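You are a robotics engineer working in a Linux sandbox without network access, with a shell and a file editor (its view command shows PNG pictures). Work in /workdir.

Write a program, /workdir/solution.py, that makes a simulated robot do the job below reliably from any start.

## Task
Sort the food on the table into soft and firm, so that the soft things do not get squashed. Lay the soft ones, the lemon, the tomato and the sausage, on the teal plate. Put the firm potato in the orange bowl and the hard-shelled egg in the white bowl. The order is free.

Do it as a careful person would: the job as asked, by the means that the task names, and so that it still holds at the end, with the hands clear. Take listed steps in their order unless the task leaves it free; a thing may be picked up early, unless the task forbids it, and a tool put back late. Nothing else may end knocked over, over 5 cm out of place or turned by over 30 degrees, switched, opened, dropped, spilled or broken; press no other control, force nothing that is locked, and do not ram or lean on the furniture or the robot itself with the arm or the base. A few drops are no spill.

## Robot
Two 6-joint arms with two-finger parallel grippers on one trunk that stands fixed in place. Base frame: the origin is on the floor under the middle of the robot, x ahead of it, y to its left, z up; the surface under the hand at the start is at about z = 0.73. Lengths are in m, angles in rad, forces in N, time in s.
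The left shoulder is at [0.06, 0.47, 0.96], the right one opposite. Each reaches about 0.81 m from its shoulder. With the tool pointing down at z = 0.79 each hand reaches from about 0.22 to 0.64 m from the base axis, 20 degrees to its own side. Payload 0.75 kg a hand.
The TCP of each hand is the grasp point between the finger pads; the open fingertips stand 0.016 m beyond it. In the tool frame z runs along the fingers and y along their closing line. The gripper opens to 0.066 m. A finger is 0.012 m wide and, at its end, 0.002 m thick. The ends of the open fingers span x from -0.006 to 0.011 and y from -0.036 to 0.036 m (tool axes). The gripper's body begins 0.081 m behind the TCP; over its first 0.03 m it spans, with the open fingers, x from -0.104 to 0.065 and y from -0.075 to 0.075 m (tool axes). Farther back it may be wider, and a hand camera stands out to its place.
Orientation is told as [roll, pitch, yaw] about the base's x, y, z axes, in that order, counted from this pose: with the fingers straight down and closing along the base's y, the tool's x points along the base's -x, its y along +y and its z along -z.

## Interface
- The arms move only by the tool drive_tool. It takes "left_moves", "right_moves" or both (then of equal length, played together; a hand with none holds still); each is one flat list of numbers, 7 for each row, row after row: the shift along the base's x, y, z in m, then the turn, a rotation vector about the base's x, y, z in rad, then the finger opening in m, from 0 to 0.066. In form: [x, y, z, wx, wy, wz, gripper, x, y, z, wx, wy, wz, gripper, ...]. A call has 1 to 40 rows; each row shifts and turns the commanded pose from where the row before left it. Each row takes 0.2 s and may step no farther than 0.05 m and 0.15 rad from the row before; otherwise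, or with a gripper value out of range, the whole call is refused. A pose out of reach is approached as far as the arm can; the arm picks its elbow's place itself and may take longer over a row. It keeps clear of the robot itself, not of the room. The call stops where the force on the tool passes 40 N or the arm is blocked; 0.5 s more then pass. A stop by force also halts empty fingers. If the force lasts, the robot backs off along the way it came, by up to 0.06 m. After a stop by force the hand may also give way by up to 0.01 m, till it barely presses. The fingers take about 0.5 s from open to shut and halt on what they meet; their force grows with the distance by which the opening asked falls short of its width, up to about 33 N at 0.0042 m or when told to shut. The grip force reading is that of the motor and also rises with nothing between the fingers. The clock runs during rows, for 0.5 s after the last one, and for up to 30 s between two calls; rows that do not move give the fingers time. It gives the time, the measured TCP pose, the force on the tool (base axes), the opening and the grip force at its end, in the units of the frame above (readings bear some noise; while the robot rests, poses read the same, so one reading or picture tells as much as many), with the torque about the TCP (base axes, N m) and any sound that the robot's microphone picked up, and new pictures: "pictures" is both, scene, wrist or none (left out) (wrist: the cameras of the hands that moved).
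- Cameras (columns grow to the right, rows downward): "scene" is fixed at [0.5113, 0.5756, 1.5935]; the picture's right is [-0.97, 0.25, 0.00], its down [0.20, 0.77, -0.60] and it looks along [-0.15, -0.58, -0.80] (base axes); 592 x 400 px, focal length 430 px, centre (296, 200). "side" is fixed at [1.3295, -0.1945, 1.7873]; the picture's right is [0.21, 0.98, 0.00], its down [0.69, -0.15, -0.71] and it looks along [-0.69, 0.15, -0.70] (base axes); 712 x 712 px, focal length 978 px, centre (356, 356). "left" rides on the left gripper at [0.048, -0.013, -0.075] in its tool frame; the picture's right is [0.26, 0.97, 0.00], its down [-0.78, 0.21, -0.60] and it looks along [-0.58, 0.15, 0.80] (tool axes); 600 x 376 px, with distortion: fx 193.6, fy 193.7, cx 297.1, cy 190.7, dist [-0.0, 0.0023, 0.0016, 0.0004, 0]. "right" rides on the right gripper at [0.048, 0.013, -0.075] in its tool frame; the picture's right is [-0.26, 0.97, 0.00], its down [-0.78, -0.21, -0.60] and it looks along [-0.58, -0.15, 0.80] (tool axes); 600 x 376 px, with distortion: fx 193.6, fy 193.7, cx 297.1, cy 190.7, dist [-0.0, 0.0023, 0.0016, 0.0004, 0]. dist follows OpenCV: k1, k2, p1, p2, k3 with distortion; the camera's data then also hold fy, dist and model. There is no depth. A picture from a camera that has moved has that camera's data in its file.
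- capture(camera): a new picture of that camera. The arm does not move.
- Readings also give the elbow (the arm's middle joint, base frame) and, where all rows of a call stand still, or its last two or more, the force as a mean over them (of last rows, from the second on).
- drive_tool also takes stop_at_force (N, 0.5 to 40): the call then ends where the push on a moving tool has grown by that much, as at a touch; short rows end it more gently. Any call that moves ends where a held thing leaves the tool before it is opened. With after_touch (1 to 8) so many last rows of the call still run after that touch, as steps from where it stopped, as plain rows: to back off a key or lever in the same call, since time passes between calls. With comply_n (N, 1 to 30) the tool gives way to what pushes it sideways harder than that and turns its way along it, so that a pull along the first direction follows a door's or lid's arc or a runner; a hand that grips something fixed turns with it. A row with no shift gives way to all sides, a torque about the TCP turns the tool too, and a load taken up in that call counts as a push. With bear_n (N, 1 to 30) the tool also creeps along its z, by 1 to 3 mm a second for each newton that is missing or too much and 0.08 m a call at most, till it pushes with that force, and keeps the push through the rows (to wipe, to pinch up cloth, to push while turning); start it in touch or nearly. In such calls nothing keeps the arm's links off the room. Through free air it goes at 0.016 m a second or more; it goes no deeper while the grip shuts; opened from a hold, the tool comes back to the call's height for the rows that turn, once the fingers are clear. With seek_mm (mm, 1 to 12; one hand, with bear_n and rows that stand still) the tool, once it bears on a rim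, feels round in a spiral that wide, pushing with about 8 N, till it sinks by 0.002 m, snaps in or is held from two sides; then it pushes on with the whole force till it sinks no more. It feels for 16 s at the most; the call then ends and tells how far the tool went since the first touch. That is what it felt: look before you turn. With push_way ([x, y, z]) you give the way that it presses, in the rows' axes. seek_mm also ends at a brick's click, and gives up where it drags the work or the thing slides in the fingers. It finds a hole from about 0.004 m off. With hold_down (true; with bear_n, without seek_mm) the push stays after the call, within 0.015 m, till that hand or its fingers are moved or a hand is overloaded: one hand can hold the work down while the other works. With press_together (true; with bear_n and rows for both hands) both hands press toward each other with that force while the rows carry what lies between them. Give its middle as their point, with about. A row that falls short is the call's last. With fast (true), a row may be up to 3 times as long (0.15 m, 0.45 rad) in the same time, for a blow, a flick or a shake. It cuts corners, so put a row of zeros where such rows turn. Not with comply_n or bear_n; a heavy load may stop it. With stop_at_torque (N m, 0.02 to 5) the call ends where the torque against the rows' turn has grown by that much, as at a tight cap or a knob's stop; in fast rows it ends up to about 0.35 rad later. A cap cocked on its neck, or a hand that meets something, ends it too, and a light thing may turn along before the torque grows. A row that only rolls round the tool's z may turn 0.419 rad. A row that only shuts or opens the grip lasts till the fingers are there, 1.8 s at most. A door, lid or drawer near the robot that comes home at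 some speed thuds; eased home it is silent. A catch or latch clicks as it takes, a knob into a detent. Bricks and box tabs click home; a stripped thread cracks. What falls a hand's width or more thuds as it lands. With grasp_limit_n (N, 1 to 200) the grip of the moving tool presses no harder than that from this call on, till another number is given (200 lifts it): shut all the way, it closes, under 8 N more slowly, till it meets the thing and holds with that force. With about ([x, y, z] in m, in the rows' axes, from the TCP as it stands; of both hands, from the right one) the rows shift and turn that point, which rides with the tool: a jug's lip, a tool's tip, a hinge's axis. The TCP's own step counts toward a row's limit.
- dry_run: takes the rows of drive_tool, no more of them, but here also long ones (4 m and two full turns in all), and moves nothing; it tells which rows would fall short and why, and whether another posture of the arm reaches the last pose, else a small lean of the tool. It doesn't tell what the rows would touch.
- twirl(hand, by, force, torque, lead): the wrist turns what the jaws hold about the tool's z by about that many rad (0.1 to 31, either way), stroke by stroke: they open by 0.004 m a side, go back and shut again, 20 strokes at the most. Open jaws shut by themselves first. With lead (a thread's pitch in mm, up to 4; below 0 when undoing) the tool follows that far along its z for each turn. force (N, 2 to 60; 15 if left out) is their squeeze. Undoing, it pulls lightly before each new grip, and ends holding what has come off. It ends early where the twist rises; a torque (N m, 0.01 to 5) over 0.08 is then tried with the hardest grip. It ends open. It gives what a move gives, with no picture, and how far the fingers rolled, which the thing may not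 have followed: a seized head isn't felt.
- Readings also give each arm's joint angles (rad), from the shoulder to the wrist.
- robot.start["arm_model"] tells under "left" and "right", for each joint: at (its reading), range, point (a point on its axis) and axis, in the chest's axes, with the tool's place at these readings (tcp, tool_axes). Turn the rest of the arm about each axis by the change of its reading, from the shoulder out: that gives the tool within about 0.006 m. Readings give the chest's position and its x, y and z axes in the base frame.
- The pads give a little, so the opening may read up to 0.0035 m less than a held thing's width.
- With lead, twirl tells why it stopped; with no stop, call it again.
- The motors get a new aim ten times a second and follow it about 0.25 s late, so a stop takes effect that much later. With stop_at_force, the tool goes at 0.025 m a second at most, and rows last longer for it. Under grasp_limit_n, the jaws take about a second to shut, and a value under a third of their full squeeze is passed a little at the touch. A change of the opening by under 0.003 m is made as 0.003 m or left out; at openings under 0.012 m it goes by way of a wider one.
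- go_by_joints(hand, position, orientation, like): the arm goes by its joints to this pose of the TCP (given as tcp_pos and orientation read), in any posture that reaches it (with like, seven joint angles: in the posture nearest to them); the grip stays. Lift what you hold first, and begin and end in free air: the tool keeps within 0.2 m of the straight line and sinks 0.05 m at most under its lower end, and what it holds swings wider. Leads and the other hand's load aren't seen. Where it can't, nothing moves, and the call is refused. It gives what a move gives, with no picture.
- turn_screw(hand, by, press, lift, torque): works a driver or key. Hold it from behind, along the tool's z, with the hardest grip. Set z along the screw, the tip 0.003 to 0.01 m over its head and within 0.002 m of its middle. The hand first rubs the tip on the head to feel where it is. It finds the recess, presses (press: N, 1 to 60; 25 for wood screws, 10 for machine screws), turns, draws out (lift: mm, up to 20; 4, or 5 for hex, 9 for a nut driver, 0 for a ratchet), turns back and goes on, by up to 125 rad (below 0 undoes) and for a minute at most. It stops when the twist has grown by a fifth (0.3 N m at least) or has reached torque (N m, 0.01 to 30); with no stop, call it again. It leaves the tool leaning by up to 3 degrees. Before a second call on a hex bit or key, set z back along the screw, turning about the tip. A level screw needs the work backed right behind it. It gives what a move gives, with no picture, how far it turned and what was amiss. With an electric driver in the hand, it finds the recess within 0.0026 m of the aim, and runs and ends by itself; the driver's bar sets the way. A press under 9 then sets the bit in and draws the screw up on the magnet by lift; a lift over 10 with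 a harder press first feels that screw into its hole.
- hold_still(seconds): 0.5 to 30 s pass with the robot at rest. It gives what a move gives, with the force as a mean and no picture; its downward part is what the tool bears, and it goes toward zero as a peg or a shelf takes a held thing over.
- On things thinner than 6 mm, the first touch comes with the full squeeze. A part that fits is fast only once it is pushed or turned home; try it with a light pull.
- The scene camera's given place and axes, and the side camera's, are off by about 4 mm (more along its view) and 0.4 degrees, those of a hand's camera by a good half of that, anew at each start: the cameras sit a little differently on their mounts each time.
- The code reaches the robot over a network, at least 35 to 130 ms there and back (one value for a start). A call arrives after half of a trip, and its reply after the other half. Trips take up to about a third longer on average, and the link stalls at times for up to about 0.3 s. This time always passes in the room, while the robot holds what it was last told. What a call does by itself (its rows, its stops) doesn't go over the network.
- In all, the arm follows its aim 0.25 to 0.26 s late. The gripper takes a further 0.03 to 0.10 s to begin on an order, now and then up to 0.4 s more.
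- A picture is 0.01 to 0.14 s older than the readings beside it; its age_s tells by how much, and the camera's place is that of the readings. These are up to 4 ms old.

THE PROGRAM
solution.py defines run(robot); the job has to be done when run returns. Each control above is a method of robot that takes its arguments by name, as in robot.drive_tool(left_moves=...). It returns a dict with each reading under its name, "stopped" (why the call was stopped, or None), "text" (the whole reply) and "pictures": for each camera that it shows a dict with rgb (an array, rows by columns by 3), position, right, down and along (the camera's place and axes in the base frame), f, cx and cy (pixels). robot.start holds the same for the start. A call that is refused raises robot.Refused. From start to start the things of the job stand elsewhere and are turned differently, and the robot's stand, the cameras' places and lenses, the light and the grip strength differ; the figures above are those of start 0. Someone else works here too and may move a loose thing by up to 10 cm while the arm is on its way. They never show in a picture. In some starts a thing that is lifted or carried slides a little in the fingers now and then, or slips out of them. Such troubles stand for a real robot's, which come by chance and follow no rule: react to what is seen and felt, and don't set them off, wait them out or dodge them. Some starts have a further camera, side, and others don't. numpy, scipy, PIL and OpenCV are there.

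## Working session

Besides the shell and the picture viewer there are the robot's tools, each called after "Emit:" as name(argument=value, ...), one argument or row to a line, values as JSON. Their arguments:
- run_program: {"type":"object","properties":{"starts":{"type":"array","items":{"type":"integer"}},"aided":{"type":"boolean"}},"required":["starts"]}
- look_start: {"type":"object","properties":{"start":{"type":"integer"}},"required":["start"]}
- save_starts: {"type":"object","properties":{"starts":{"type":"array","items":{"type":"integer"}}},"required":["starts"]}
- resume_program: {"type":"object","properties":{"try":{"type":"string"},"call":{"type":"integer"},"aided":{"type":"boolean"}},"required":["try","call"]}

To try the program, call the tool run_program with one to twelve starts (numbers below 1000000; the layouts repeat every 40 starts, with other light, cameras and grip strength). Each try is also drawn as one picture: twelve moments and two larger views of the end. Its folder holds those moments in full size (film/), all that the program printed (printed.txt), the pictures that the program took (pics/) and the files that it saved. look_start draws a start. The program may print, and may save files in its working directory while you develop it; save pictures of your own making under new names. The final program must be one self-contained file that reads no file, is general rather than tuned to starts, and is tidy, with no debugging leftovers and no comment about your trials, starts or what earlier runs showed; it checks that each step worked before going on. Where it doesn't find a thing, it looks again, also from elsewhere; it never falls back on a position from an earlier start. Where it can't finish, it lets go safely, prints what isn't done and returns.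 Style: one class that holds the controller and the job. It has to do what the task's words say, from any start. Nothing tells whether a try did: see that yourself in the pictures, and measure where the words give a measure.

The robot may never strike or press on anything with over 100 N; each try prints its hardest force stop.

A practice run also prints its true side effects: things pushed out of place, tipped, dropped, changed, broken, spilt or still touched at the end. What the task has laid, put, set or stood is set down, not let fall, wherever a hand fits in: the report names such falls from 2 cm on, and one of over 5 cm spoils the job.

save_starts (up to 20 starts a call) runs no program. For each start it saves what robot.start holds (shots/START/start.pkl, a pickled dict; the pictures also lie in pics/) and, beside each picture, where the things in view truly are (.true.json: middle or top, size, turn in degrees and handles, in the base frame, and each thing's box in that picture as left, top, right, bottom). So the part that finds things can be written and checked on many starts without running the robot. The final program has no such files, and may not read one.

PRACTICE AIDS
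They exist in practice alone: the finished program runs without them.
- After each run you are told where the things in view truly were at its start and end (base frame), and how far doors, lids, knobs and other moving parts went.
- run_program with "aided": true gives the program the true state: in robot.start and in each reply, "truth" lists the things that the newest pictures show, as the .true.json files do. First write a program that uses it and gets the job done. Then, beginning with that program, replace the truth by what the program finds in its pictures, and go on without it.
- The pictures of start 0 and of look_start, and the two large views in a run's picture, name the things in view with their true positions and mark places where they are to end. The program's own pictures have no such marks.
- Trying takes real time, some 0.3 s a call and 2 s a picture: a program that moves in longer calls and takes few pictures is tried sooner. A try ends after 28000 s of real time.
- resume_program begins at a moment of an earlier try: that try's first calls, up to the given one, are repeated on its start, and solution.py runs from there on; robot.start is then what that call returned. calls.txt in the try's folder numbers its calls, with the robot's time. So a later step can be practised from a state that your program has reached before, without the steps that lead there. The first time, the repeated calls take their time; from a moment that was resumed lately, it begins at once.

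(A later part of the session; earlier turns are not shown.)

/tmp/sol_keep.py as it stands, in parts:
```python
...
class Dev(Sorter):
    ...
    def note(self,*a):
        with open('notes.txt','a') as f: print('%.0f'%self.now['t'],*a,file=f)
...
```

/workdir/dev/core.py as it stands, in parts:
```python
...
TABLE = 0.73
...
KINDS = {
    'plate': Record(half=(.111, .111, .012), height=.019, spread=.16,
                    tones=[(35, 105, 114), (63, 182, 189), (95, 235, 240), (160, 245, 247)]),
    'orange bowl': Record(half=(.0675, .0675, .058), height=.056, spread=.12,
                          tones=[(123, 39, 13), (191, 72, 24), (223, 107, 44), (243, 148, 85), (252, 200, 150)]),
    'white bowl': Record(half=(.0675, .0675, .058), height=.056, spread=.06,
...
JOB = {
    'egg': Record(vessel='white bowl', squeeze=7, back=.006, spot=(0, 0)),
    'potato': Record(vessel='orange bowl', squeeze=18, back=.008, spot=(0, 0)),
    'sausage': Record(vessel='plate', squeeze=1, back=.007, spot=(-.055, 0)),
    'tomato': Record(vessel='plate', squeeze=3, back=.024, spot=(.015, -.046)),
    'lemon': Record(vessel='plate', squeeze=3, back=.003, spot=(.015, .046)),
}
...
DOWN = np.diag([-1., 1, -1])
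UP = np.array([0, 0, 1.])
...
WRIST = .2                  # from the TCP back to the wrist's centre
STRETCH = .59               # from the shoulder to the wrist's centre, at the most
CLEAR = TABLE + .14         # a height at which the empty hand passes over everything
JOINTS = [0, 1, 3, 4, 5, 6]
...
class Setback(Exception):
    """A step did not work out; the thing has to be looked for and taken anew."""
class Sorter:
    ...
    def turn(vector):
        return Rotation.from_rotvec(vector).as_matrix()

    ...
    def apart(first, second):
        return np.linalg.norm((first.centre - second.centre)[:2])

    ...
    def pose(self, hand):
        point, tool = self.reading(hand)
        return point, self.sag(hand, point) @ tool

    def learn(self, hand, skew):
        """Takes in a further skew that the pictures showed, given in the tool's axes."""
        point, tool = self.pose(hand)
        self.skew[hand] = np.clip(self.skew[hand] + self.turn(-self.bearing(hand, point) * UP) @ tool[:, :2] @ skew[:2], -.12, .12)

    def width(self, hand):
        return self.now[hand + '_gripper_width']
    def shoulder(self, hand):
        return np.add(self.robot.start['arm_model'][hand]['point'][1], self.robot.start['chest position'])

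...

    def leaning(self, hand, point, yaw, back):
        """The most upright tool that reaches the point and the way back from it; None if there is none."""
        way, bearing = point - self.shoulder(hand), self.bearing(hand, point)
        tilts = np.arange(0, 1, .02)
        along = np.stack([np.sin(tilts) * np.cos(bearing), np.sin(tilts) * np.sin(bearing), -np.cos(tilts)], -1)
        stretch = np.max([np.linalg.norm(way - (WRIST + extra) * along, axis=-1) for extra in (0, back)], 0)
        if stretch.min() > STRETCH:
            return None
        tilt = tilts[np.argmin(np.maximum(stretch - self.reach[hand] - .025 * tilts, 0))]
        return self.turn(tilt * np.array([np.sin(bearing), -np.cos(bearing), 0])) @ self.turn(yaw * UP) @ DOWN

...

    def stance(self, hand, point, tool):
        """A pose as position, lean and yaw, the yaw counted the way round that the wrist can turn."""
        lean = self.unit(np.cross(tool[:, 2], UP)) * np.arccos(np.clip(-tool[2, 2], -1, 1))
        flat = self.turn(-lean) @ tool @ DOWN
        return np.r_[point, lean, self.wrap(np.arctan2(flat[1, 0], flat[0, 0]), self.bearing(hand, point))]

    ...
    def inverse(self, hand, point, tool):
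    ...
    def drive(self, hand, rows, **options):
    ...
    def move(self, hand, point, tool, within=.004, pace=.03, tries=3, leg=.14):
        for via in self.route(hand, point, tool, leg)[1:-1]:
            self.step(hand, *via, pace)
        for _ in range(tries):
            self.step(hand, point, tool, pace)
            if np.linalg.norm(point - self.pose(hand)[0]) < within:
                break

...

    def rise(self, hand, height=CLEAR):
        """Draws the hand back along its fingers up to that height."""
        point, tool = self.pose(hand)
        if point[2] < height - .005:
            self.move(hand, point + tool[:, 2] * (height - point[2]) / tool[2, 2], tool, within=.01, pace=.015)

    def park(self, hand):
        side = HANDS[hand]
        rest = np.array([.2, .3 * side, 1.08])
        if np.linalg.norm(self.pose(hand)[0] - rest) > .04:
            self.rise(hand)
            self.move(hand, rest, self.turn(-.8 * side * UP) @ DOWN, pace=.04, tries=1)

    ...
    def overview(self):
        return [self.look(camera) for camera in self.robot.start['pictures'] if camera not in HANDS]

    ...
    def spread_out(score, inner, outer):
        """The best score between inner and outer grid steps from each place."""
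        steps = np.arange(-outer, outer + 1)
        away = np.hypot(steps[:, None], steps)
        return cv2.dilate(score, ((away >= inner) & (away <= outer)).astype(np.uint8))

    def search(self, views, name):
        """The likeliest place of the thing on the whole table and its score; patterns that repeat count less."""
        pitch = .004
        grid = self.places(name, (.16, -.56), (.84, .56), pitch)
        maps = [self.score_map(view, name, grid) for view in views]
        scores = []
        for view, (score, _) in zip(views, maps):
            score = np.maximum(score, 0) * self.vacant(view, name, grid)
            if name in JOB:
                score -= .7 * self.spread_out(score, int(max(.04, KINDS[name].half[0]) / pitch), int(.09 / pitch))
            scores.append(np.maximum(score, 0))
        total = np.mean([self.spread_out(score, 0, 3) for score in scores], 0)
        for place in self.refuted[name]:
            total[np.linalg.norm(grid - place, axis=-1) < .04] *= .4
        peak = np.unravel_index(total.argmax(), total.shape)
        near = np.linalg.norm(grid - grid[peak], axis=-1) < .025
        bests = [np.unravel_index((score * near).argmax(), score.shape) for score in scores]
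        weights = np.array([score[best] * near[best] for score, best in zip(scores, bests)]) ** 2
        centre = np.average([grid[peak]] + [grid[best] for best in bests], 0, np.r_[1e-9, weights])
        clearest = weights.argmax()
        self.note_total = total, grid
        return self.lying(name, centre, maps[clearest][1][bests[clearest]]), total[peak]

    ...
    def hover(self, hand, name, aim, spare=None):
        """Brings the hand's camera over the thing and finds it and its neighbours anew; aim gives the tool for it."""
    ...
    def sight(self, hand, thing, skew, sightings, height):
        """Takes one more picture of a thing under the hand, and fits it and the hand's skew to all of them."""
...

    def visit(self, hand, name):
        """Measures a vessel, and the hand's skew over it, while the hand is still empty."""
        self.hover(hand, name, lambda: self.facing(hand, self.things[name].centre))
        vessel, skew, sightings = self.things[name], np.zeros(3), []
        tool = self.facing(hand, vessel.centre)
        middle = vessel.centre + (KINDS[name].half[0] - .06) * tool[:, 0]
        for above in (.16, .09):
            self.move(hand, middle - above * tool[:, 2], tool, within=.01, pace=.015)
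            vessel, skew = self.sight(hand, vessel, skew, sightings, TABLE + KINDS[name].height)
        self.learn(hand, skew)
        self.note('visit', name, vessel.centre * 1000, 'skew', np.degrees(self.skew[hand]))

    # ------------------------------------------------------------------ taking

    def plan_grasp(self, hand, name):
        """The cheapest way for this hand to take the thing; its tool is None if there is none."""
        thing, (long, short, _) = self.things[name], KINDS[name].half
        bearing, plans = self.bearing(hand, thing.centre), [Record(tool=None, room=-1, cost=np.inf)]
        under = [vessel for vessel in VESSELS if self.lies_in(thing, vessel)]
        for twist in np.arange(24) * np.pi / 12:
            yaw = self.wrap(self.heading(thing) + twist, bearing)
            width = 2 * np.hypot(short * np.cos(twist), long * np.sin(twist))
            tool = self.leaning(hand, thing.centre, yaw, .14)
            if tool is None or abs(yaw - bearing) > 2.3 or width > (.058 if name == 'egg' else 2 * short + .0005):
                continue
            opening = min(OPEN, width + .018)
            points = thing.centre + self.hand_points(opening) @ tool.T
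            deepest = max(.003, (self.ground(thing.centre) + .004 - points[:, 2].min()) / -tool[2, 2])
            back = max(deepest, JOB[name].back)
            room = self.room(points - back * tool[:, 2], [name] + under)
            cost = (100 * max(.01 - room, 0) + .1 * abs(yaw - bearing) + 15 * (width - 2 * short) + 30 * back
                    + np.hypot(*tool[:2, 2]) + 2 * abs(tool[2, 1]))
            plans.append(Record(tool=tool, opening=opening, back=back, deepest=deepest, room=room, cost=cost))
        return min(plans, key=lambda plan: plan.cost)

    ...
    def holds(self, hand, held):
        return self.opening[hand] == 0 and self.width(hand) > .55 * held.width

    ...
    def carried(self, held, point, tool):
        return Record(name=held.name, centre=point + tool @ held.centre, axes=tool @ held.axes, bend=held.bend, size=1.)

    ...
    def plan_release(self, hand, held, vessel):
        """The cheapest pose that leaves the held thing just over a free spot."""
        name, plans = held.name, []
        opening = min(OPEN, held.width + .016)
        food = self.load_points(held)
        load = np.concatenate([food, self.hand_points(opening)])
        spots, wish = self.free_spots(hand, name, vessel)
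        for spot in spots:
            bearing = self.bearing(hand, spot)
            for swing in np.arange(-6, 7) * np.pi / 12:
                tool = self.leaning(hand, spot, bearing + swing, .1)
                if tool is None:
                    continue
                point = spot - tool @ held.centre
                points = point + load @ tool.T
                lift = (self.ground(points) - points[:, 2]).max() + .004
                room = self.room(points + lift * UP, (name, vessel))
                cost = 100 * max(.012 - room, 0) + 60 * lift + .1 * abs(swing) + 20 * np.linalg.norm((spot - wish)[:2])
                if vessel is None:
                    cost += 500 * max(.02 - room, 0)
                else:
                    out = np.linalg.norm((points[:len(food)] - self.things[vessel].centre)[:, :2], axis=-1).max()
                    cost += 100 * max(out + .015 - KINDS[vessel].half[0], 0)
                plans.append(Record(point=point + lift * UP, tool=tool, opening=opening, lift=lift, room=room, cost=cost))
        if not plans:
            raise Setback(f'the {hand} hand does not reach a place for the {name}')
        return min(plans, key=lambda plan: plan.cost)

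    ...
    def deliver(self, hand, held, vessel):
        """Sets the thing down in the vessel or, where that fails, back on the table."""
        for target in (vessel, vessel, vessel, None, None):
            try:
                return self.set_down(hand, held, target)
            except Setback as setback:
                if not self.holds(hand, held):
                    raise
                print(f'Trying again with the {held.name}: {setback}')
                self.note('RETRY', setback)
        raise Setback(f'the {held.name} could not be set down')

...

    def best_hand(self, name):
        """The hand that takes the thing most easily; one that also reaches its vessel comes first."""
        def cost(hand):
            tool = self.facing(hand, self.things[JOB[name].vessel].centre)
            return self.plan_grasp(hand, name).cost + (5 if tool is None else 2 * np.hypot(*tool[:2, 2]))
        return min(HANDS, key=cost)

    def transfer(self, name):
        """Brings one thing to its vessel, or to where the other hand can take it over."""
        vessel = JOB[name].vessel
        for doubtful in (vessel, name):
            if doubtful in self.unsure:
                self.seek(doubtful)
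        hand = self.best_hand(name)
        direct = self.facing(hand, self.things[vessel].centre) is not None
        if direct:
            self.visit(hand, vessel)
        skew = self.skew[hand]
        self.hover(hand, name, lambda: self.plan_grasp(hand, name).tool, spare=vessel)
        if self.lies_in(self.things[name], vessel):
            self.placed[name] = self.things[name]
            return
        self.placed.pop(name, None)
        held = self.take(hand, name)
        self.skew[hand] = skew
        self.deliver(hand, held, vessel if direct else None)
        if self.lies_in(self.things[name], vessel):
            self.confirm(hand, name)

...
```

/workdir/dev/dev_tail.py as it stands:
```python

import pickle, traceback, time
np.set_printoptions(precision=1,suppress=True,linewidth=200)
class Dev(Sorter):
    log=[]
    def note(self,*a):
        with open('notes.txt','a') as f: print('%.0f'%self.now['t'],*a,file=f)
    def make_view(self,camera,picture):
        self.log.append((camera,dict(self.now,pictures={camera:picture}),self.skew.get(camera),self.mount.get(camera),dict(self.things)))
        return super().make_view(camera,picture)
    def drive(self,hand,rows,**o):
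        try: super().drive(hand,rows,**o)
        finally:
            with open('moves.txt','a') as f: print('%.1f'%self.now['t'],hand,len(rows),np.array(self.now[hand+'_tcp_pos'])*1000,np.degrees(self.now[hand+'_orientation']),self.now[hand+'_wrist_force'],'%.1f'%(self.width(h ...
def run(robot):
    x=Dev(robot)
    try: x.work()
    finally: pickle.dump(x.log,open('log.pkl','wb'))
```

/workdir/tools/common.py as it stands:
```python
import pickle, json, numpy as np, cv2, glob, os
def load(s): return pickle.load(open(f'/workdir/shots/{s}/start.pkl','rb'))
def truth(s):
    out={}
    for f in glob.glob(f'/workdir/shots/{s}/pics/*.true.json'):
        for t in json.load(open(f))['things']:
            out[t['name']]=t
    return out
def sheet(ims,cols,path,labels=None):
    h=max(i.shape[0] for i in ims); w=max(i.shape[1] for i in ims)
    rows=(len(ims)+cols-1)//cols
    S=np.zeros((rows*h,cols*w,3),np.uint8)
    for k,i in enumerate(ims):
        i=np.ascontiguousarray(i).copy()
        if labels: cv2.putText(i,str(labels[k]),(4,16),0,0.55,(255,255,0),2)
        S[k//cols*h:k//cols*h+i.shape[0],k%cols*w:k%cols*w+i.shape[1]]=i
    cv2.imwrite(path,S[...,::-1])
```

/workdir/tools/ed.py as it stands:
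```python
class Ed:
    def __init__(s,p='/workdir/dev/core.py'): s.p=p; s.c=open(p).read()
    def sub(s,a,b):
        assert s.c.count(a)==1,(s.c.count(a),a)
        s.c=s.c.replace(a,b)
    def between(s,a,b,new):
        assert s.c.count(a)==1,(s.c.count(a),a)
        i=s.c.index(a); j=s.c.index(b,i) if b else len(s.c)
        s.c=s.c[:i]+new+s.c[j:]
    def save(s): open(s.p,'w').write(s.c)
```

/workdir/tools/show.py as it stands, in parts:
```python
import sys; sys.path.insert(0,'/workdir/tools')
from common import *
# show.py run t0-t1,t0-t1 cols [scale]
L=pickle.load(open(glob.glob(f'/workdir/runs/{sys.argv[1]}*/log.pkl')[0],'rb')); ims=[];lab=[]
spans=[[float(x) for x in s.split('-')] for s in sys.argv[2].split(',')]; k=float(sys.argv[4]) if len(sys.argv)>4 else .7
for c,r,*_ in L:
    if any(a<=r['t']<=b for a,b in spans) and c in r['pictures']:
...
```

View /workdir/view/a.png

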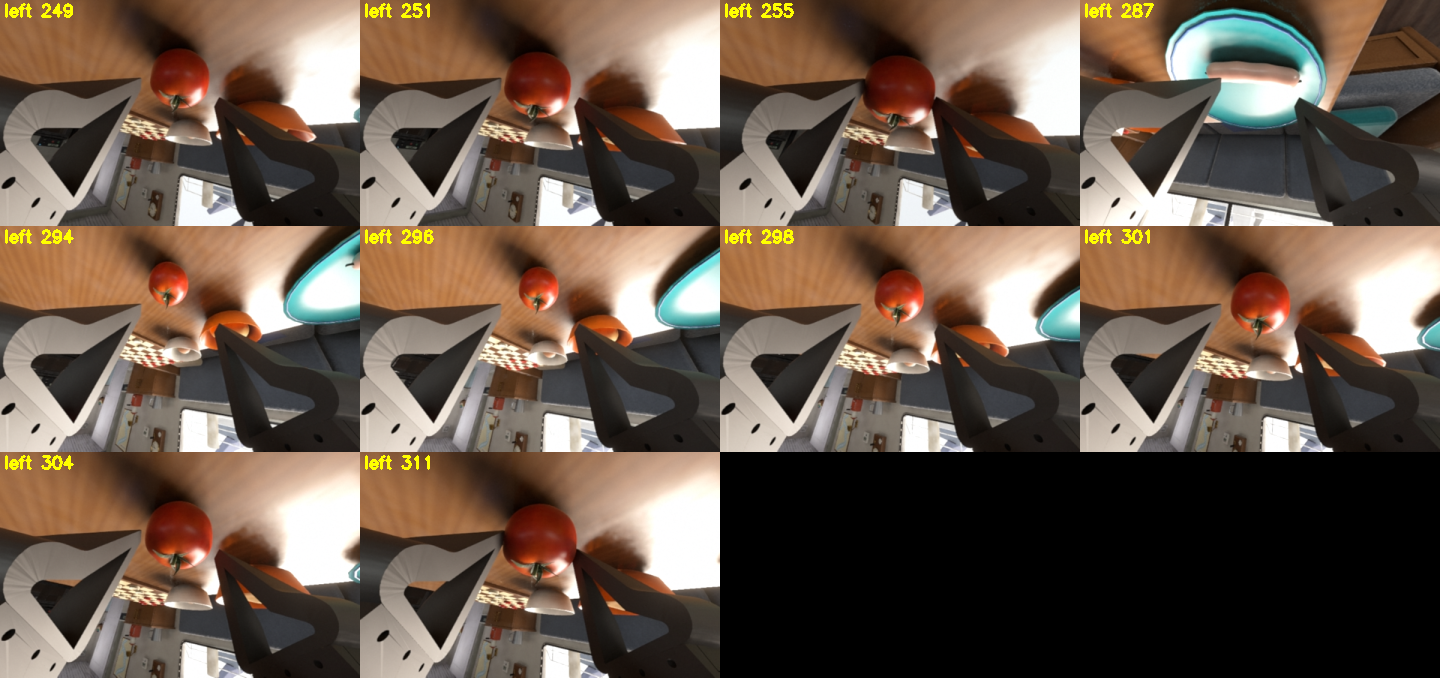

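```bash
cd /workdir; for r in 013_start2 014_start7 015_start7 016_start7 018_start0 019_start0 020_start0; do echo "== $r"; head -c 1500 runs/$r/printed.txt; done; tail -40 runs/020_start0/solution.py
```

```text
== 013_start2
== 014_start7
the potato was lost from sight
== 015_start7
the right arm was stopped: stopped in row 4 (right hand): the held thing left the tool; the commanded pose is now the measured one
== 016_start7
the left arm was stopped: stopped in row 2 (left hand): the force on the tool passed its limit at 40 N (the readings are from after the stop); the commanded pose is now the measured one
== 018_start0
3 0.014 4.0
6 0.0116 5.0
10 0.0097 8.5
20 0.0053 19.6
200 0.0017 33.3
== 019_start0
3 0.0606 4.3
6 0.0606 4.3
10 0.0585 8.3
20 0.0543 17.4
200 0.0489 30.7
== 020_start0
0.0225 (21.3, 0.2, None) (21.3, 0.4, None) (16.6, 2.5, None) (16.6, 2.4, None) (39.6, 0.0, None)
0.0215 (20.8, 0.5, None) (20.8, 0.5, None) (17.3, 1.6, None) (17.3, 1.8, None) (40.3, 0.1, None)
0.0205 (18.7, 1.0, None) (18.9, 1.7, None) (18.9, 0.4, None) (18.9, 1.0, None) (39.9, 0.1, None)
0.0195 (18.5, 1.9, None) (18.5, 1.4, None) (18.5, 0.8, None) (18.5, 0.8, None) (40.4, 0.0, None)
direct (18.9, 1.2, None) (18.9, 0.6, None) (39.8, 0.1, None)
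lift (21.1, 0.9, None) (21.1, 0.5, None) (21.1, 0.2, None) (21.1, 0.8, None) (40.0, 0.0, None)
empty (40.0, 0.1, None) (21.1, 0.0, None) (0.0, 5.4, None) (0.0, 6.0, None) (66.0, 0.1, None)
def run(robot):
    def go(o, n=2, dz=0, **k):
        r = robot.drive_tool(left_moves=[0, 0, dz, 0, 0, 0, o] * n, **k)
        return round(r['left_gripper_width'] * 1000, 1), r['left_grip_force'], r['stopped']
    for first in (.0225, .0215, .0205, .0195):
        print(first, go(first, grasp_limit_n=1), go(first), go(0, grasp_limit_n=1), go(0, 5), go(.04))
    print('direct', go(0, grasp_limit_n=1), go(0, 5), go(.04))
    print('lift', go(.0215, grasp_limit_n=1), go(.0215, 6, .008, pictures='wrist'), go(.0215, 20, pictures='wrist'), go(.0215, 6, -.008), go(.04))
    print('empty', go(.04, 6, .01, pictures='wrist'), go(.0215), go(0), go(0), go(.066))
```

```bash
cd /workdir; grep -n "" runs/021_start7/calls.txt | sed -n '170,182p' | cut -c1-200; python3 tools/show.py 021_start5 160-168,184-188,200-207,235-237,258-260,274-276 4 .6
```

```text
170:170 235.7 s drive_tool
171:171 237.6 s drive_tool
172:172 239.4 s drive_tool
173:173 241.3 s drive_tool
174:174 242.1 s drive_tool
175:175 243.5 s drive_tool
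176:176 244.3 s drive_tool
177:177 246.0 s drive_tool
178:178 246.8 s drive_tool
179:179 248.3 s drive_tool
180:180 249.1 s drive_tool
181:181 250.5 s drive_tool
182:182 251.3 s drive_tool
```

View /workdir/view/a.png

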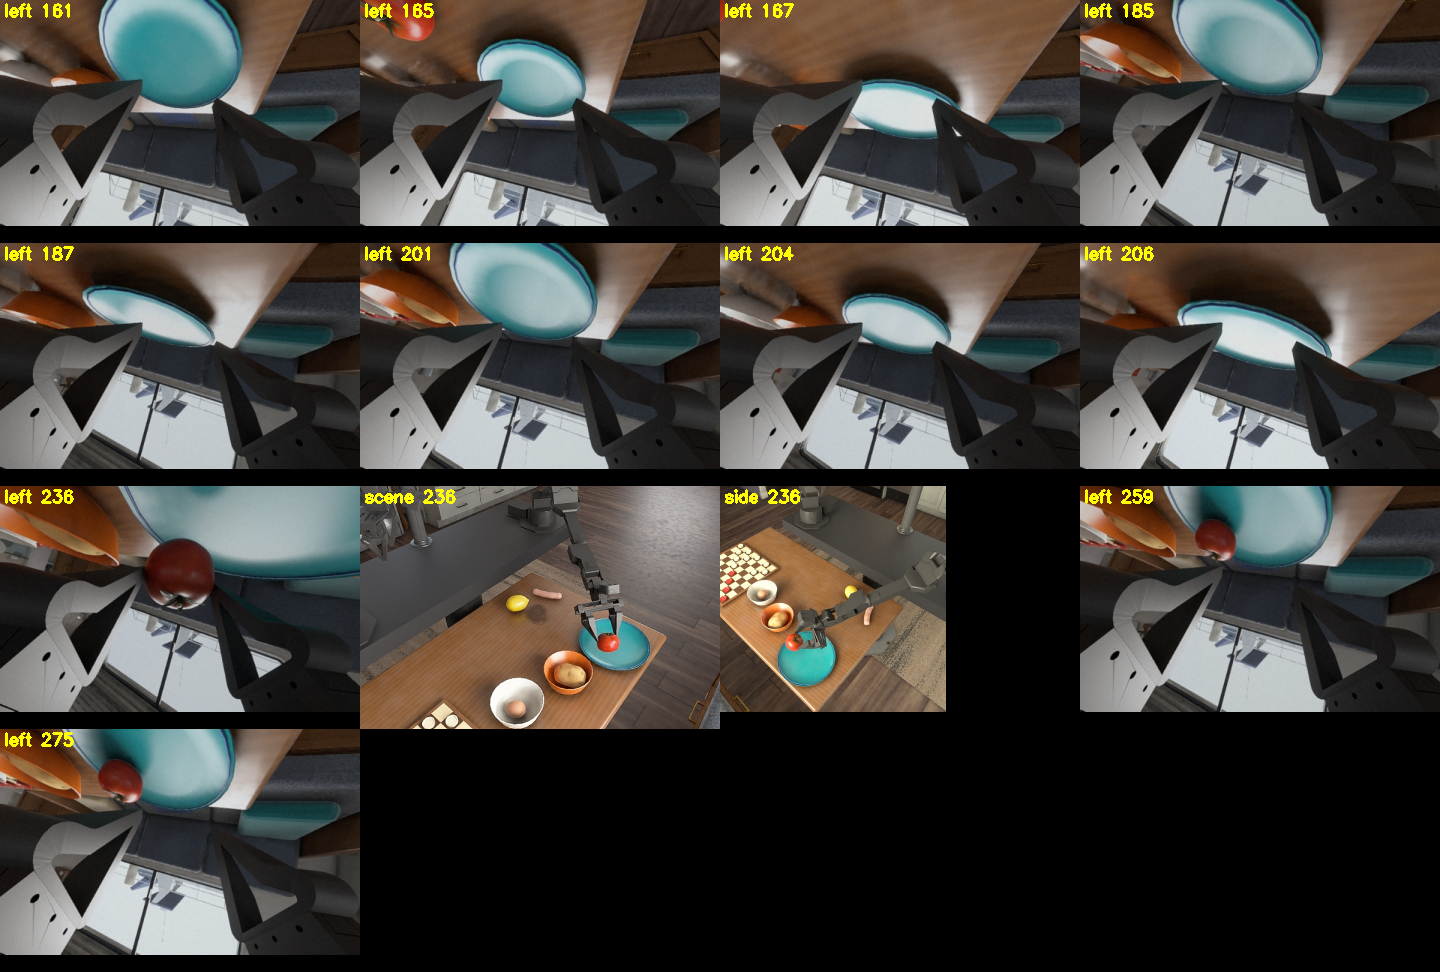

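```bash
cd /workdir; grep -n " 262.2 \| 263.4 " runs/021_start3/calls.txt; cp solution.py dev/solution_021.py; cat > solution.py <<'E'
def run(robot):
    def go(o, n=2, dz=0, **k):
        r = robot.drive_tool(left_moves=[0, 0, dz, 0, 0, 0, o] * n, **k)
        return round(r['left_gripper_width'] * 1000, 1), r['left_grip_force']
    go(.066, 1, -.003)
    for f in (2, 2, 3, 2, 4.5, 2, 4.5, 2, 6, 2, 8, 2, 12, 2, 20, 2):
        print(f, go(0, grasp_limit_n=f), go(0, 8), go(.066), go(.066, 3))
E
```

```text
188:188 262.2 s drive_tool
189:189 263.4 s drive_tool
```

Emit:
resume_program(
  try="021_start3",
  call=188,
)

```text
start 3: the program ran to its end; ended at 356 s after 65 calls; force stops 0; side effects: none; picture: runs/022_start3/film.png
truly, at the start (base frame, m): lemon middle [0.471, 0.361, 0.758]; teal melamine plate middle [0.687, 0.386, 0.74], turned 77.0 degrees; tomato middle [0.288, 0.141, 0.756]; sausage middle [0.319, 0.359, 0.742]; potato middle [0.415, 0.115, 0.756], turned 161.0 degrees; orange melamine bowl middle [0.655, 0.144, 0.758], turned -59.0 degrees; egg middle [0.365, 0.018, 0.749], turned -160.0 degrees; white melamine bowl middle [0.556, -0.03, 0.758], turned -180.0 degrees; cream checker middle [0.466, -0.16, 0.746], turned -168.0 degrees; cream checker middle [0.426, -0.2, 0.746], turned -118.0 degrees; cream checker middle [0.506, -0.2, 0.746], turned -171.0 degrees; cream checker middle [0.426, -0.28, 0.746], turned -119.0 degrees; cream checker middle [0.466, -0.32, 0.746], turned -177.0 degrees
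truly, at the end (base frame, m): lemon middle [0.471, 0.361, 0.758]; teal melamine plate middle [0.687, 0.386, 0.74], turned 77.0 degrees; tomato middle [0.289, 0.142, 0.756]; sausage middle [0.636, 0.396, 0.746]; potato middle [0.662, 0.141, 0.76], turned 159.0 degrees; orange melamine bowl middle [0.658, 0.143, 0.758], turned -60.0 degrees; egg middle [0.568, -0.02, 0.753], turned 169.0 degrees; white melamine bowl middle [0.556, -0.029, 0.758], turned -180.0 degrees; cream checker middle [0.466, -0.16, 0.746], turned -168.0 degrees; cream checker middle [0.426, -0.2, 0.746], turned -118.0 degrees; cream checker middle [0.506, -0.2, 0.746], turned -171.0 degrees; cream checker middle [0.426, -0.28, 0.746], turned -119.0 degrees; cream checker middle [0.426, -0.36, 0.746], turned -100.0 degrees; cream checker middle [0.426, -0.44, 0.746], turned -127.0 degrees; cream checker middle [0.466, -0.32, 0.746], turned -177.0 degrees; cream checker middle [0.466, -0.4, 0.746], turned -159.0 degrees
2 (63.6, 2.3) (63.6, 1.4) (63.6, 1.6) (63.6, 2.1)
2 (63.6, 1.9) (63.6, 1.8) (63.6, 2.1) (63.6, 2.0)
3 (63.6, 2.1) (63.6, 1.9) (63.6, 2.1) (63.6, 2.1)
2 (63.6, 2.0) (63.6, 1.7) (63.6, 2.3) (63.6, 2.0)
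4.5 (61.6, 5.2) (61.6, 5.4) (66.0, 0.1) (66.0, 0.0)
2 (63.6, 2.0) (63.6, 1.6) (63.6, 1.9) (63.6, 1.5)
4.5 (61.6, 5.8) (61.6, 4.9) (65.6, 0.1) (65.6, 0.1)
2 (62.8, 2.9) (62.8, 3.4) (65.6, 0.0) (65.6, 0.1)
6 (61.6, 5.0) (61.6, 5.9) (65.6, 0.0) (65.6, 0.0)
2 (62.8, 3.4) (62.8, 3.1) (65.8, 0.0) (65.8, 0.0)
8 (61.6, 6.1) (61.4, 6.0) (66.0, 0.2) (66.0, 0.1)
2 (63.6, 1.4) (63.6, 1.7) (63.6, 1.8) (63.6, 1.6)
12 (59.4, 9.8) (59.0, 10.5) (66.0, 0.0) (66.0, 0.1)
2 (63.6, 1.9) (63.6, 1.2) (63.6, 1.8) (63.6, 2.1)
20 (56.6, 15.8) (56.4, 16.4) (66.0, 0.0) (66.0, 0.0)
2 (61.8, 4.6) (61.8, 4.2) (65.8, 0.0) (65.8, 0.0)
```

```bash
cd /workdir; grep -B8 -A4 "blocked" runs/021_start5/moves.txt | cut -c1-220; awk '$1>=715 && $1<=735' runs/021_start5/notes.txt | cut -c1-150; cat tools/tplan.py
```

```text
712.3 left 6 [478.8 182.7 896.9] [  2.8 -33.6 -32.2] [-10.6, 6.7, 2.7] 65.9 0.0  []
714.6 left 6 [583.6 133.  825. ] [  1.6 -49.5 -33. ] [-8.4, 6.3, 11.4] 65.9 0.1  []
715.4 left 1 [584.  132.8 825.1] [  1.8 -49.5 -33.3] [-8.2, 6.1, 10.6] 65.9 0.0  []
717.3 left 6 [540.5 159.5 860.7] [  1.5 -49.9 -33. ] [15.0, -6.4, -9.4] 65.9 0.2  []
718.6 left 4 [529.5 165.1 872.4] [  2.9 -49.6 -34.5] [12.9, -7.1, -10.9] 65.9 0.0  []
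719.7 left 6 [526.5 165.8 874.7] [  2.8 -49.3 -34.6] [13.8, -8.1, -10.4] 65.9 0.0  []
721.0 left 9 [522.3 167.6 876.3] [  2.8 -48.8 -34.7] [11.9, -7.3, -9.6] 65.9 0.0  []
722.1 left 12 [519.7 168.1 877.8] [  2.9 -48.5 -35. ] [12.4, -6.6, -10.0] 65.9 0.1  []
727.2 left 5 [447.7 230.5 904.1] [  3.6 -32.8 -31.1] [-9.6, 7.0, 1.9] 65.9 0.2 stopped in row 5 (left hand): the arm was blocked; the commanded pose is now the measured one []
728.6 left 4 [369.8 251.9 964.7] [  4.8 -22.2 -36.2] [12.2, -8.1, -1.2] 65.9 0.1  []
729.9 left 4 [ 287.8  279.5 1025.5] [  6.1 -10.9 -41.2] [0.6, 1.0, -9.6] 65.9 0.0  []
731.1 left 4 [ 248.4  286.8 1053.2] [  6.1  -7.1 -42.4] [0.4, 0.0, -9.9] 65.9 0.2  []
735.5 left 8 [261.5 305.  995.9] [  5.   -4.4 -20. ] [0.1, -2.4, 8.4] 65.9 0.1  []
715   sees plate score 0.17 agree 0.62 moved [-42.7  10.4   0.6]
715 SETBACK tomato the plate is not where it was seen
722 survey plate [648.  76. 749.] score 0.13
722 survey orange bowl [ 623.4 -118.3  786. ] score 0.59
722 survey white bowl [ 581.8 -278.1  786. ] score 0.75
722 survey tomato [666.1  26.1 763.1] score 0.55
722 survey lemon [298.4  26.8 758.5] score 0.60
722 survey potato [ 635.1 -112.5  761.5] score 0.43
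722 survey sausage [332. 156. 742.] score 0.33
722 survey egg [ 579.  -288.   755.1] score 0.46
727 SETBACK tomato stopped in row 5 (left hand): the arm was blocked; the commanded pose is now the measured one
731 survey plate [648.  76. 749.] score 0.13
731 survey orange bowl [ 623.4 -118.3  786. ] score 0.59
731 survey white bowl [ 581.9 -278.   786. ] score 0.75
731 survey tomato [666.1  26.1 763.1] score 0.56
731 survey lemon [300.8  28.  758.5] score 0.66
731 survey potato [ 635.3 -112.4  761.5] score 0.43
731 survey sausage [338.1 154.  742. ] score 0.64
731 survey egg [ 579.1 -288.   755.1] score 0.46
import sys,time; sys.path.insert(0,'/workdir/tools')
from mkset import *
np.set_printoptions(precision=0,suppress=True,linewidth=200)
tl=lambda R:np.degrees(np.arccos(min(1,-R[2,2])))
for s in range(20):
    X=Sorter(Record(start=load(s))); X.things=true_things(X,truth(s)); X.on_table=[t.centre[:2] for t in X.things.values()]; out=[]; t0=time.time()
    for n in JOB:
        for k in range(2):
            h=X.best_hand(n); v=JOB[n].vessel; g=X.plan_grasp(h,n); th=X.things[n]
            direct=X.facing(h,X.things[v].centre) is not None
            p=th.centre-g.back*g.tool[:,2]
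            held=Record(name=n,centre=(th.centre-p)@g.tool,axes=g.tool.T@th.axes,bend=0,size=1,width=2*KINDS[n].half[1]-.003)
            r=X.plan_release(h,held,v if direct else None); X.things[n]=X.carried(held,r.point,r.tool)
            X.things[n]=X.lying(n,np.r_[X.things[n].centre[:2],X.ground(X.things[n].centre)+KINDS[n].height],X.heading(X.things[n]))
            out.append(f"{n[:3]}{h[0].upper()}{'' if direct else '*'} t{tl(g.tool):.0f} r{min(g.room*1e3,99):.0f}>t{tl(r.tool):.0f} l{r.lift*1e3:.0f} r{min(r.room*1e3,99):.0f}")
            if direct: break
    print(s,' | '.join(out),'%.0fs'%(time.time()-t0))
```

```bash
cd /workdir; python3 -c "
import pickle,numpy as np
L=pickle.load(open('runs/021_start5/log.pkl','rb'))
for c,r,*_ in L:
    if 714<r['t']<723 and c!='side': print(c,r['text'],'\n')
print()
for c,r,*_ in L:
    if c=='left' and r['t']<300: print('%.0f'%r['t'],np.round(r['left_joint angles'],2),np.degrees(r['left_orientation']).round())
s=pickle.load(open('shots/5/start.pkl','rb')); m=s['arm_model']['left']; print(m)
"
```

```text
left t: 715.4
left_tcp_pos: [0.584, 0.1328, 0.8251]
left_orientation: [0.031, -0.864, -0.581]
left_wrist_force: [-8.2, 6.1, 10.6]
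left_mean force: [-9.13, 6.23, 10.48]
left_torque: [0.35, -0.06, 0.35]
left_gripper_width: 0.0659
left_grip_force: 0.0
left_joint angles: [0.583, 0.714, 0.0, 1.555, 1.866, -0.033, -1.868]
left_elbow: [0.2618, 0.3369, 1.1481]
right_tcp_pos: [0.1968, -0.3028, 1.0817]
right_orientation: [-0.002, 0.026, 0.812]
right_wrist_force: [2.8, 3.3, -1.6]
right_mean force: [3.41, 2.43, -1.27]
right_torque: [0.22, -0.04, 0.07]
right_gripper_width: 0.0659
right_grip_force: 0.0
right_joint angles: [0.885, -0.454, 0.0, 1.939, 0.0, 1.682, 0.073]
right_elbow: [0.0108, -0.5301, 1.2561]
left joints allow a turn about the tool's z of: [2.618, -4.189]
chest position: [-0.0001, 0.0001, 0.9599]
chest axes: [[1.0, 0.0, 0.0], [0.0, 1.0, 0.0], [0.0, 0.0, 1.0]] 

scene t: 722.1
left_tcp_pos: [0.5197, 0.1681, 0.8778]
left_orientation: [0.051, -0.847, -0.611]
left_wrist_force: [12.4, -6.6, -10.0]
left_torque: [-0.18, 0.19, -0.3]
left_gripper_width: 0.0659
left_grip_force: 0.1
left_joint angles: [0.595, 0.419, 0.0, 1.88, 1.497, -0.04, -1.508]
left_elbow: [0.206, 0.371, 1.2099]
left hand out of reach, approached as far as the arm can: row 2 (row 2: the arm can't take that pose from this posture; short by 0.033 m and 0.07 rad)
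right_tcp_pos: [0.1966, -0.3031, 1.0822]
right_orientation: [-0.002, 0.024, 0.812]
right_wrist_force: [2.2, 2.5, -1.5]
right_torque: [0.13, -0.02, 0.05]
right_gripper_width: 0.0659
right_grip_force: 0.1
right_joint angles: [0.885, -0.454, 0.0, 1.939, 0.0, 1.682, 0.073]
right_elbow: [0.01, -0.5311, 1.256]
left joints allow a turn about the tool's z of: [1.745, -5.236]
chest position: [-0.0001, 0.0001, 0.9599]
chest axes: [[1.0, 0.0, 0.0], [0.0, 1.0, 0.0], [0.0, 0.0, 1.0]] 


8 [ 0.87 -0.48  0.    1.95  0.01  1.67  0.07] [ -0.   0. -46.]
161 [ 0.61  0.66  0.    1.37 -0.    0.58  0.01] [ -0. -30. -35.]
165 [ 0.64  0.49  0.    1.66  0.    0.45 -0.  ] [  0. -31. -37.]
167 [ 0.64  0.71  0.    1.5  -0.    0.39  0.01] [  0. -31. -36.]
185 [ 0.56  0.66  0.    1.52  0.    0.16 -0.  ] [ -0. -45. -32.]
187 [ 0.57  0.66  0.    1.81  0.01 -0.25 -0.01] [  0. -53. -33.]
201 [ 0.57  0.66  0.    1.52 -0.09  0.18  0.09] [  1. -44. -32.]
204 [ 0.6   0.56  0.    1.77 -0.03  0.05  0.03] [ -0. -44. -34.]
206 [ 0.6   0.79  0.    1.53  0.1   0.06 -0.1 ] [ -0. -44. -34.]
213 [ 0.94  0.68  0.    1.13 -0.04  1.06 -0.09] [  4. -15. -60.]
215 [ 0.95  0.71  0.    1.12 -0.04  1.02 -0.05] [  3. -17. -58.]
218 [ 0.95  0.81  0.    1.08 -0.04  0.95 -0.05] [  3. -17. -59.]
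222 [ 0.96  0.86  0.    1.1  -0.08  0.86 -0.02] [  5. -18. -59.]
224 [ 0.98  0.88  0.    1.11 -0.13  0.8   0.04] [  6. -19. -59.]
227 [ 0.99  0.92  0.    1.08 -0.15  0.8   0.06] [  7. -20. -59.]
236 [ 0.67  1.04  0.    0.97 -0.29  0.15  0.29] [  2. -56. -38.]
248 [ 0.66  0.54  0.    1.75  0.14 -0.14 -0.13] [  1. -56. -38.]
259 [ 0.58  0.66  0.    1.52  2.94 -0.22 -2.94] [  2. -43. -32.]
275 [ 0.55  0.67  0.    1.52  2.93 -0.21 -2.93] [  2. -43. -31.]
292 [ 0.52  0.66  0.    1.49  2.97 -0.29 -3.02] [  5. -40. -33.]
297 [ 0.63  0.64  0.    1.35  3.01 -0.64 -2.99] [  3. -30. -33.]
{'at': [0.90408, 0.28728, 0.0, 1.383, -0.00035, 1.48493, 0.90164], 'range': [[-3.05433, 3.05433], [-1.81514, 1.22173], [0.0, 0.0], [0.03491, 3.10669], [-3.05433, 3.05433], [-1.8326, 2.19911], [-3.05433, 3.05433]], 'point': [[0.06, 0.47, -0.048], [0.06, 0.47, 0.0], [0.06, 0.47, 0.0], [0.1479, 0.3583, 0.2708], [0.271, 0.2019, 0.251], [0.3325, 0.1238, 0.2411], [0.3317, 0.1249, 0.1363]], 'axis': [[0.0, 0.0, -1.0], [0.7858, 0.6185, 0.0], [0.0, 0.0, 0.0], [0.7858, 0.6185, 0.0], [-0.6154, 0.7819, 0.0992], [0.7858, 0.6184, 0.0004], [0.0081, -0.0109, 0.9999]], 'slides': [False, False, False, False, False, False, False], 'tcp': [0.331, 0.1259, 0.0413], 'tool_axes': [[-1.0, 0.0016, 0.0073], [0.0017, 0.9999, 0.0109], [-0.0073, 0.0109, -0.9999]]}
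```

```bash
cd /workdir; cat > /tmp/e1.py <<'E'
import sys; sys.path.insert(0,'/workdir/tools')
from ed import Ed
e=Ed()
e.sub("squeeze=3, back=.024, spot=(.015, -.046)","squeeze=4.5, back=.02, spot=(.015, -.046)")
e.sub("squeeze=3, back=.003,","squeeze=4.5, back=.003,")
e.sub("""STRETCH = .59               # from the shoulder to the wrist's centre, at the most
""","""ARM = .606                  # upper arm and forearm together
STRETCH = .59               # from the shoulder to the wrist's centre, at the most
BEND = .25                  # of the wrist, at the least: a straight one may flip over
""")
e.between("    def leaning(self","    def stance(self",'''    def leaning(self, hand, point, yaw, *backs):
        """The most upright tool that points at the point from each of these distances; None if there is none."""
        way, bearing = point - self.shoulder(hand), self.bearing(hand, point)
        tilts = np.arange(0, 1, .02)
        along = np.stack([np.sin(tilts) * np.cos(bearing), np.sin(tilts) * np.sin(bearing), -np.cos(tilts)], -1)
        wrists = np.array([way - (WRIST + back) * along for back in backs])
        stretch = np.linalg.norm(wrists, axis=-1)
        bend = np.arccos(-wrists[..., 2] / stretch) - np.arccos(np.minimum(stretch / ARM, 1)) - tilts
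        possible = ((stretch < STRETCH) & (bend > BEND)).all(0)
        if not possible.any():
            return None
        tilt = tilts[np.argmin(np.where(possible, np.maximum(stretch.max(0) - self.reach[hand] - .025 * tilts, 0), 1))]
        return self.turn(tilt * np.array([np.sin(bearing), -np.cos(bearing), 0])) @ self.turn(yaw * UP) @ DOWN

    def facing(self, hand, point, *backs):
        return self.leaning(hand, point, self.bearing(hand, point), *backs)

    @staticmethod
    def tilt(tool):
        return np.arccos(np.clip(-tool[2, 2], -1, 1))

''')
e.sub("* np.arccos(np.clip(-tool[2, 2], -1, 1))\n        flat","* self.tilt(tool)\n        flat")
e.between("    def rise(self","    def park(self",'''    def rise(self, hand):
        """Draws a low hand back along its fingers, then lifts it clear of everything."""
        point, tool = self.pose(hand)
        if point[2] < CLEAR - .02:
            point = point - .04 * tool[:, 2]
            self.move(hand, point, tool, pace=.008, tries=1)
        if point[2] < CLEAR - .005:
            self.move(hand, np.r_[point[:2], CLEAR], tool, within=.01, pace=.015)

''')
e.sub("""        for place in self.refuted[name]:
            total[np.linalg.norm(grid - place, axis=-1) < .04] *= .4
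        peak = np.unravel_index(total.argmax(), total.shape)
""","""        rank = total * (total >= self.spread_out(total, 0, int(KINDS[name].half[0] / pitch)))
        for place in self.refuted[name]:
            rank[np.linalg.norm(grid - place, axis=-1) < .04] *= .4
        peak = np.unravel_index(rank.argmax(), rank.shape)
""")
e.between("    def visit(self","    # ------------------------------------------------------------------ taking",'''    def near_side(self, hand, vessel):
        """The middle of a bowl, or a place on the plate that lies a bowl's radius behind its near rim."""
        centre = self.things[vessel].centre
        return centre - self.turn(self.bearing(hand, centre) * UP)[:, 0] * (KINDS[vessel].half[0] - .065)

    def visit(self, hand, name):
        """Measures a vessel, and the hand's skew over it, while the hand is still empty."""
        surveyed = self.things[name]
        try:
            self.hover(hand, name, lambda: self.facing(hand, self.things[name].centre, .14))
            vessel, skew, sightings = self.things[name], np.zeros(3), []
            for above in (.16, .09):
                middle = self.near_side(hand, name)
                tool = self.facing(hand, middle, above)
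                if tool is None:
                    raise Setback(f'the {hand} hand does not reach the {name}')
                self.move(hand, middle - above * tool[:, 2], tool, within=.01, pace=.015)
                vessel, skew = self.sight(hand, vessel, skew, sightings, TABLE + KINDS[name].height)
            self.learn(hand, skew)
            self.note('visit', name, vessel.centre * 1000, 'skew', np.degrees(self.skew[hand]))
        except Setback:
            # Glare may hide it from the hand's camera; then a clear and steady sight from afar will do.
            self.park(hand)
            self.things[name], score = self.search(self.overview(), name)
            self.note('AFAR', name, self.things[name].centre * 1000, 'score %.2f' % score)
            if score < .35 or self.apart(self.things[name], surveyed) > .012:
                raise

''')
e.sub("self.leaning(hand, thing.centre, yaw, .14)","self.leaning(hand, thing.centre, yaw, 0, .14)")
e.sub("+ np.hypot(*tool[:2, 2]) + 2 * abs(tool[2, 1]))","+ self.tilt(tool) + 2 * abs(tool[2, 1]))")
e.sub("self.leaning(hand, spot, bearing + swing, .1)","self.leaning(hand, spot, bearing + swing, 0, .04)")
e.sub("""                cost = 100 * max(.012 - room, 0) + 60 * lift + .1 * abs(swing) + 20 * np.linalg.norm((spot - wish)[:2])
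""","""                cost = (100 * max(.012 - room, 0) + 60 * lift + .1 * abs(swing) + 3 * max(self.tilt(tool) - .7, 0)
                        + 20 * np.linalg.norm((spot - wish)[:2]))
""")
e.sub("""        point, tool = self.pose(hand)
        self.things[held.name] = self.carried(held, point, tool)
        self.move(hand, point - .04 * tool[:, 2], tool, pace=.008, tries=1)
""","""        self.things[held.name] = self.carried(held, *self.pose(hand))
""")
e.sub("""            except Setback as setback:
                if not self.holds(hand, held):
                    raise
""","""            except Setback as setback:
                self.drive(hand, np.zeros((4, 6)))
                if not self.holds(hand, held):
                    raise
""")
e.sub("""            tool = self.facing(hand, self.things[JOB[name].vessel].centre)
            return self.plan_grasp(hand, name).cost + (5 if tool is None else 2 * np.hypot(*tool[:2, 2]))
""","""            tool = self.serving(hand, JOB[name].vessel)
            return self.plan_grasp(hand, name).cost + (5 if tool is None else 2 * self.tilt(tool))
""")
e.sub("""    def best_hand(self, name):""","""    def serving(self, hand, vessel):
        return self.facing(hand, self.near_side(hand, vessel), 0, .04)

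    def best_hand(self, name):""")
e.sub("direct = self.facing(hand, self.things[vessel].centre) is not None","direct = self.serving(hand, vessel) is not None")
e.save()
E
python3 /tmp/e1.py; sed -i 's/direct=X.facing(h,X.things\[v\].centre) is not None/direct=X.serving(h,v) is not None/' tools/tplan.py
cat > /tmp/t.py <<'E'
import sys; sys.path.insert(0,'/workdir/tools')
from mkset import *
X=Sorter(Record(start=load(5))); X.now=load(5)
for r in np.arange(.55,.78,.02):
    p=X.shoulder('left')+[r*np.cos(-.5),r*np.sin(-.5),0]; p[2]=.755; o=[]
    for b in ((0,.14),(0,.04),(.14,),(.09,)):
        t=X.facing('left',p,*b)
        if t is None: o.append('   --   '); continue
        o.append('%2.0f '%np.degrees(X.tilt(t))+' '.join('%.2f'%X.inverse('left',p-k*t[:,2],t)[4] for k in b))
    print('%.2f'%r,' | '.join(o))
E
python3 /tmp/t.py; python3 tools/tplan.py
```

```text
0.55  1 1.09 1.40 |  0 1.13 1.20 |  1 1.40 |  0 1.31
0.57  5 1.06 1.33 |  3 1.10 1.16 |  5 1.33 |  3 1.26
0.59  8 1.03 1.27 |  8 1.03 1.08 |  8 1.27 |  7 1.21
0.61 14 0.93 1.10 | 14 0.93 0.96 | 10 1.25 | 10 1.16
0.63 18 0.86 0.98 | 18 0.86 0.88 | 14 1.18 | 15 1.05
0.65 24 0.76 0.82 | 24 0.76 0.75 | 17 1.10 | 18 1.00
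0.67 30 0.66 0.65 | 30 0.66 0.62 | 19 1.08 | 22 0.94
0.69 36 0.56 0.48 | 36 0.56 0.50 | 23 1.00 | 25 0.88
0.71 42 0.43 0.27 | 42 0.43 0.34 | 26 0.93 | 30 0.77
0.73    --    | 47 0.39 0.27 | 30 0.85 | 33 0.72
0.75    --    |    --    | 33 0.78 | 38 0.62
0.77    --    |    --    | 37 0.71 | 42 0.52
0 eggR t0 r14>t0 l4 r36 | potR t0 r40>t23 l8 r16 | sauL t0 r51>t11 l6 r99 | tomL t19 r50>t30 l5 r26 | lemL t0 r99>t30 l6 r14 1s
1 eggR t0 r99>t5 l4 r56 | potR t0 r57>t39 l15 r18 | sauL t0 r39>t5 l5 r75 | tomL t0 r41>t19 l5 r16 | lemL t1 r58>t22 l5 r16 1s
2 eggR t0 r66>t19 l5 r39 | potL t2 r52>t24 l9 r37 | sauL t0 r53>t0 l6 r56 | tomL t0 r34>t9 l5 r32 | lemL t0 r93>t9 l5 r17 1s
3 eggR t6 r54>t28 l5 r99 | potL t0 r59>t32 l12 r59 | sauL t0 r47>t5 l6 r74 | tomL t0 r99>t24 l6 r30 | lemL t0 r46>t24 l5 r13 1s
4 eggR t0 r21>t0 l4 r24 | potR t0 r28>t15 l6 r21 | sauL t0 r50>t0 l5 r61 | tomL t0 r28>t15 l5 r18 | lemL t0 r39>t16 l5 r12 2s
5 eggR t0 r31>t0 l4 r32 | potR t0 r59>t29 l11 r27 | sauL t0 r45>t15 l7 r91 | tomL t15 r47>t36 l6 r29 | lemL t0 r99>t37 l6 r21 1s
6 eggR t0 r44>t28 l6 r38 | potL t0 r52>t31 l12 r23 | sauL t0 r32>t0 l6 r97 | tomL t0 r37>t0 l5 r31 | lemL t0 r93>t0 l5 r18 1s
7 eggR t0 r51>t11 l5 r38 | potR t0 r28>t29 l11 r27 | sauL t0 r72>t8 l5 r65 | tomL t33 r42>t24 l5 r20 | lemL t0 r70>t25 l5 r18 1s
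8 eggR t0 r99>t28 l6 r56 | potL t16 r29>t45 l12 r42 | sauL t0 r64>t8 l6 r81 | tomL t6 r78>t29 l6 r33 | lemL t0 r61>t30 l6 r15 2s
9 eggR t0 r31>t33 l6 r72 | potR t0 r59>t31 l12 r71 | sauL t0 r97>t19 l9 r51 | tomL t0 r64>t39 l7 r25 | lemL t0 r99>t41 l7 r22 1s
10 eggR t0 r10>t0 l4 r37 | potR t0 r43>t15 l6 r32 | sauL t0 r25>t11 l7 r99 | tomL t10 r33>t30 l5 r25 | lemL t0 r69>t32 l6 r19 2s
11 eggR t0 r48>t0 l4 r47 | potR t0 r22>t28 l11 r35 | sauL t0 r44>t1 l6 r79 | tomL t3 r43>t22 l5 r34 | lemL t0 r75>t22 l5 r12 2s
12 eggR t0 r42>t24 l6 r35 | potR t0 r66>t38 l14 r18 | sauL t0 r33>t17 l8 r91 | tomL t0 r43>t40 l7 r34 | lemL t0 r99>t40 l7 r15 1s
13 eggR t0 r99>t13 l5 r28 | potR t0 r28>t41 l15 r12 | sauL t0 r79>t0 l5 r55 | tomL t0 r56>t3 l5 r17 | lemL t0 r93>t5 l4 r12 2s
14 eggR t0 r19>t11 l4 r42 | potR t0 r34>t32 l12 r25 | sauL t0 r69>t7 l6 r92 | tomL t0 r40>t26 l6 r32 | lemL t0 r59>t28 l5 r14 2s
15 eggR t0 r18>t1 l4 r32 | potR t0 r52>t32 l12 r15 | sauL t0 r17>t2 l5 r57 | tomL t0 r44>t18 l5 r19 | lemL t0 r71>t19 l6 r12 2s
16 eggR t0 r47>t0 l4 r26 | potR t0 r22>t19 l7 r19 | sauL t0 r82>t6 l5 r99 | tomL t7 r36>t21 l5 r16 | lemL t0 r87>t23 l6 r17 2s
17 eggR t0 r98>t0 l4 r54 | potR t0 r56>t38 l14 r20 | sauL t0 r48>t21 l8 r77 | tomL t1 r77>t38 l7 r18 | lemL t6 r63>t40 l7 r12 1s
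18 eggR t0 r10>t5 l4 r28 | potR t0 r59>t18 l6 r20 | sauL t0 r33>t13 l6 r99 | tomL t0 r43>t29 l6 r17 | lemL t0 r69>t31 l6 r15 2s
19 eggR t0 r53>t0 l4 r59 | potR t0 r61>t30 l11 r24 | sauL t0 r69>t15 l7 r99 | tomL t40 r19>t34 l5 r28 | lemL t3 r87>t33 l6 r13 2s
```

```bash
cd /workdir; python3 - <<'E'
p='dev/dev_tail.py'; s=open(p).read()
s=s.replace("""self.now[hand+'_grip_force'],self.now['stopped'] or ''""","""self.now[hand+'_grip_force'],'J %.2f %.2f'%tuple(self.now[hand+'_joint angles'][4:6]),self.now['stopped'] or ''""").replace("if 'sound' in l or 'hear' in l]","if 'sound' in l or 'hear' in l or 'out of reach' in l]")
open(p,'w').write(s)
E
cat > tools/brief.sh <<'E'
#!/bin/bash
for d in /workdir/runs/$1*; do echo "== $(basename $d)"; grep -E "SETBACK|RETRY|STUCK|MOVED|AFAR|fixed" $d/notes.txt | cut -c1-170 | head -20
awk '/shut/{printf "%s %.1f/%.1f; ",substr($3,1,3),$4,$5} /confirm/{printf "ok %s | ",$5} END{print ""}' $d/notes.txt
grep -o "J [-0-9.]* [-0-9.]*" $d/moves.txt | awk 'BEGIN{m=9}{if($3<m)m=$3; a=$2<0?-$2:$2; if(a>M)M=a}END{printf "min bend %.2f max roll %.2f; ",m,M}'; echo "short: $(grep -c 'out of reach' $d/moves.txt)"; grep -E "sound|hear" $d/moves.txt | sed 's/ left.*\[\x27/ /; s/ right.*\[\x27/ /' | head -5; done
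E
cat dev/core.py dev/dev_tail.py > solution.py
```

```text
(no output)
```

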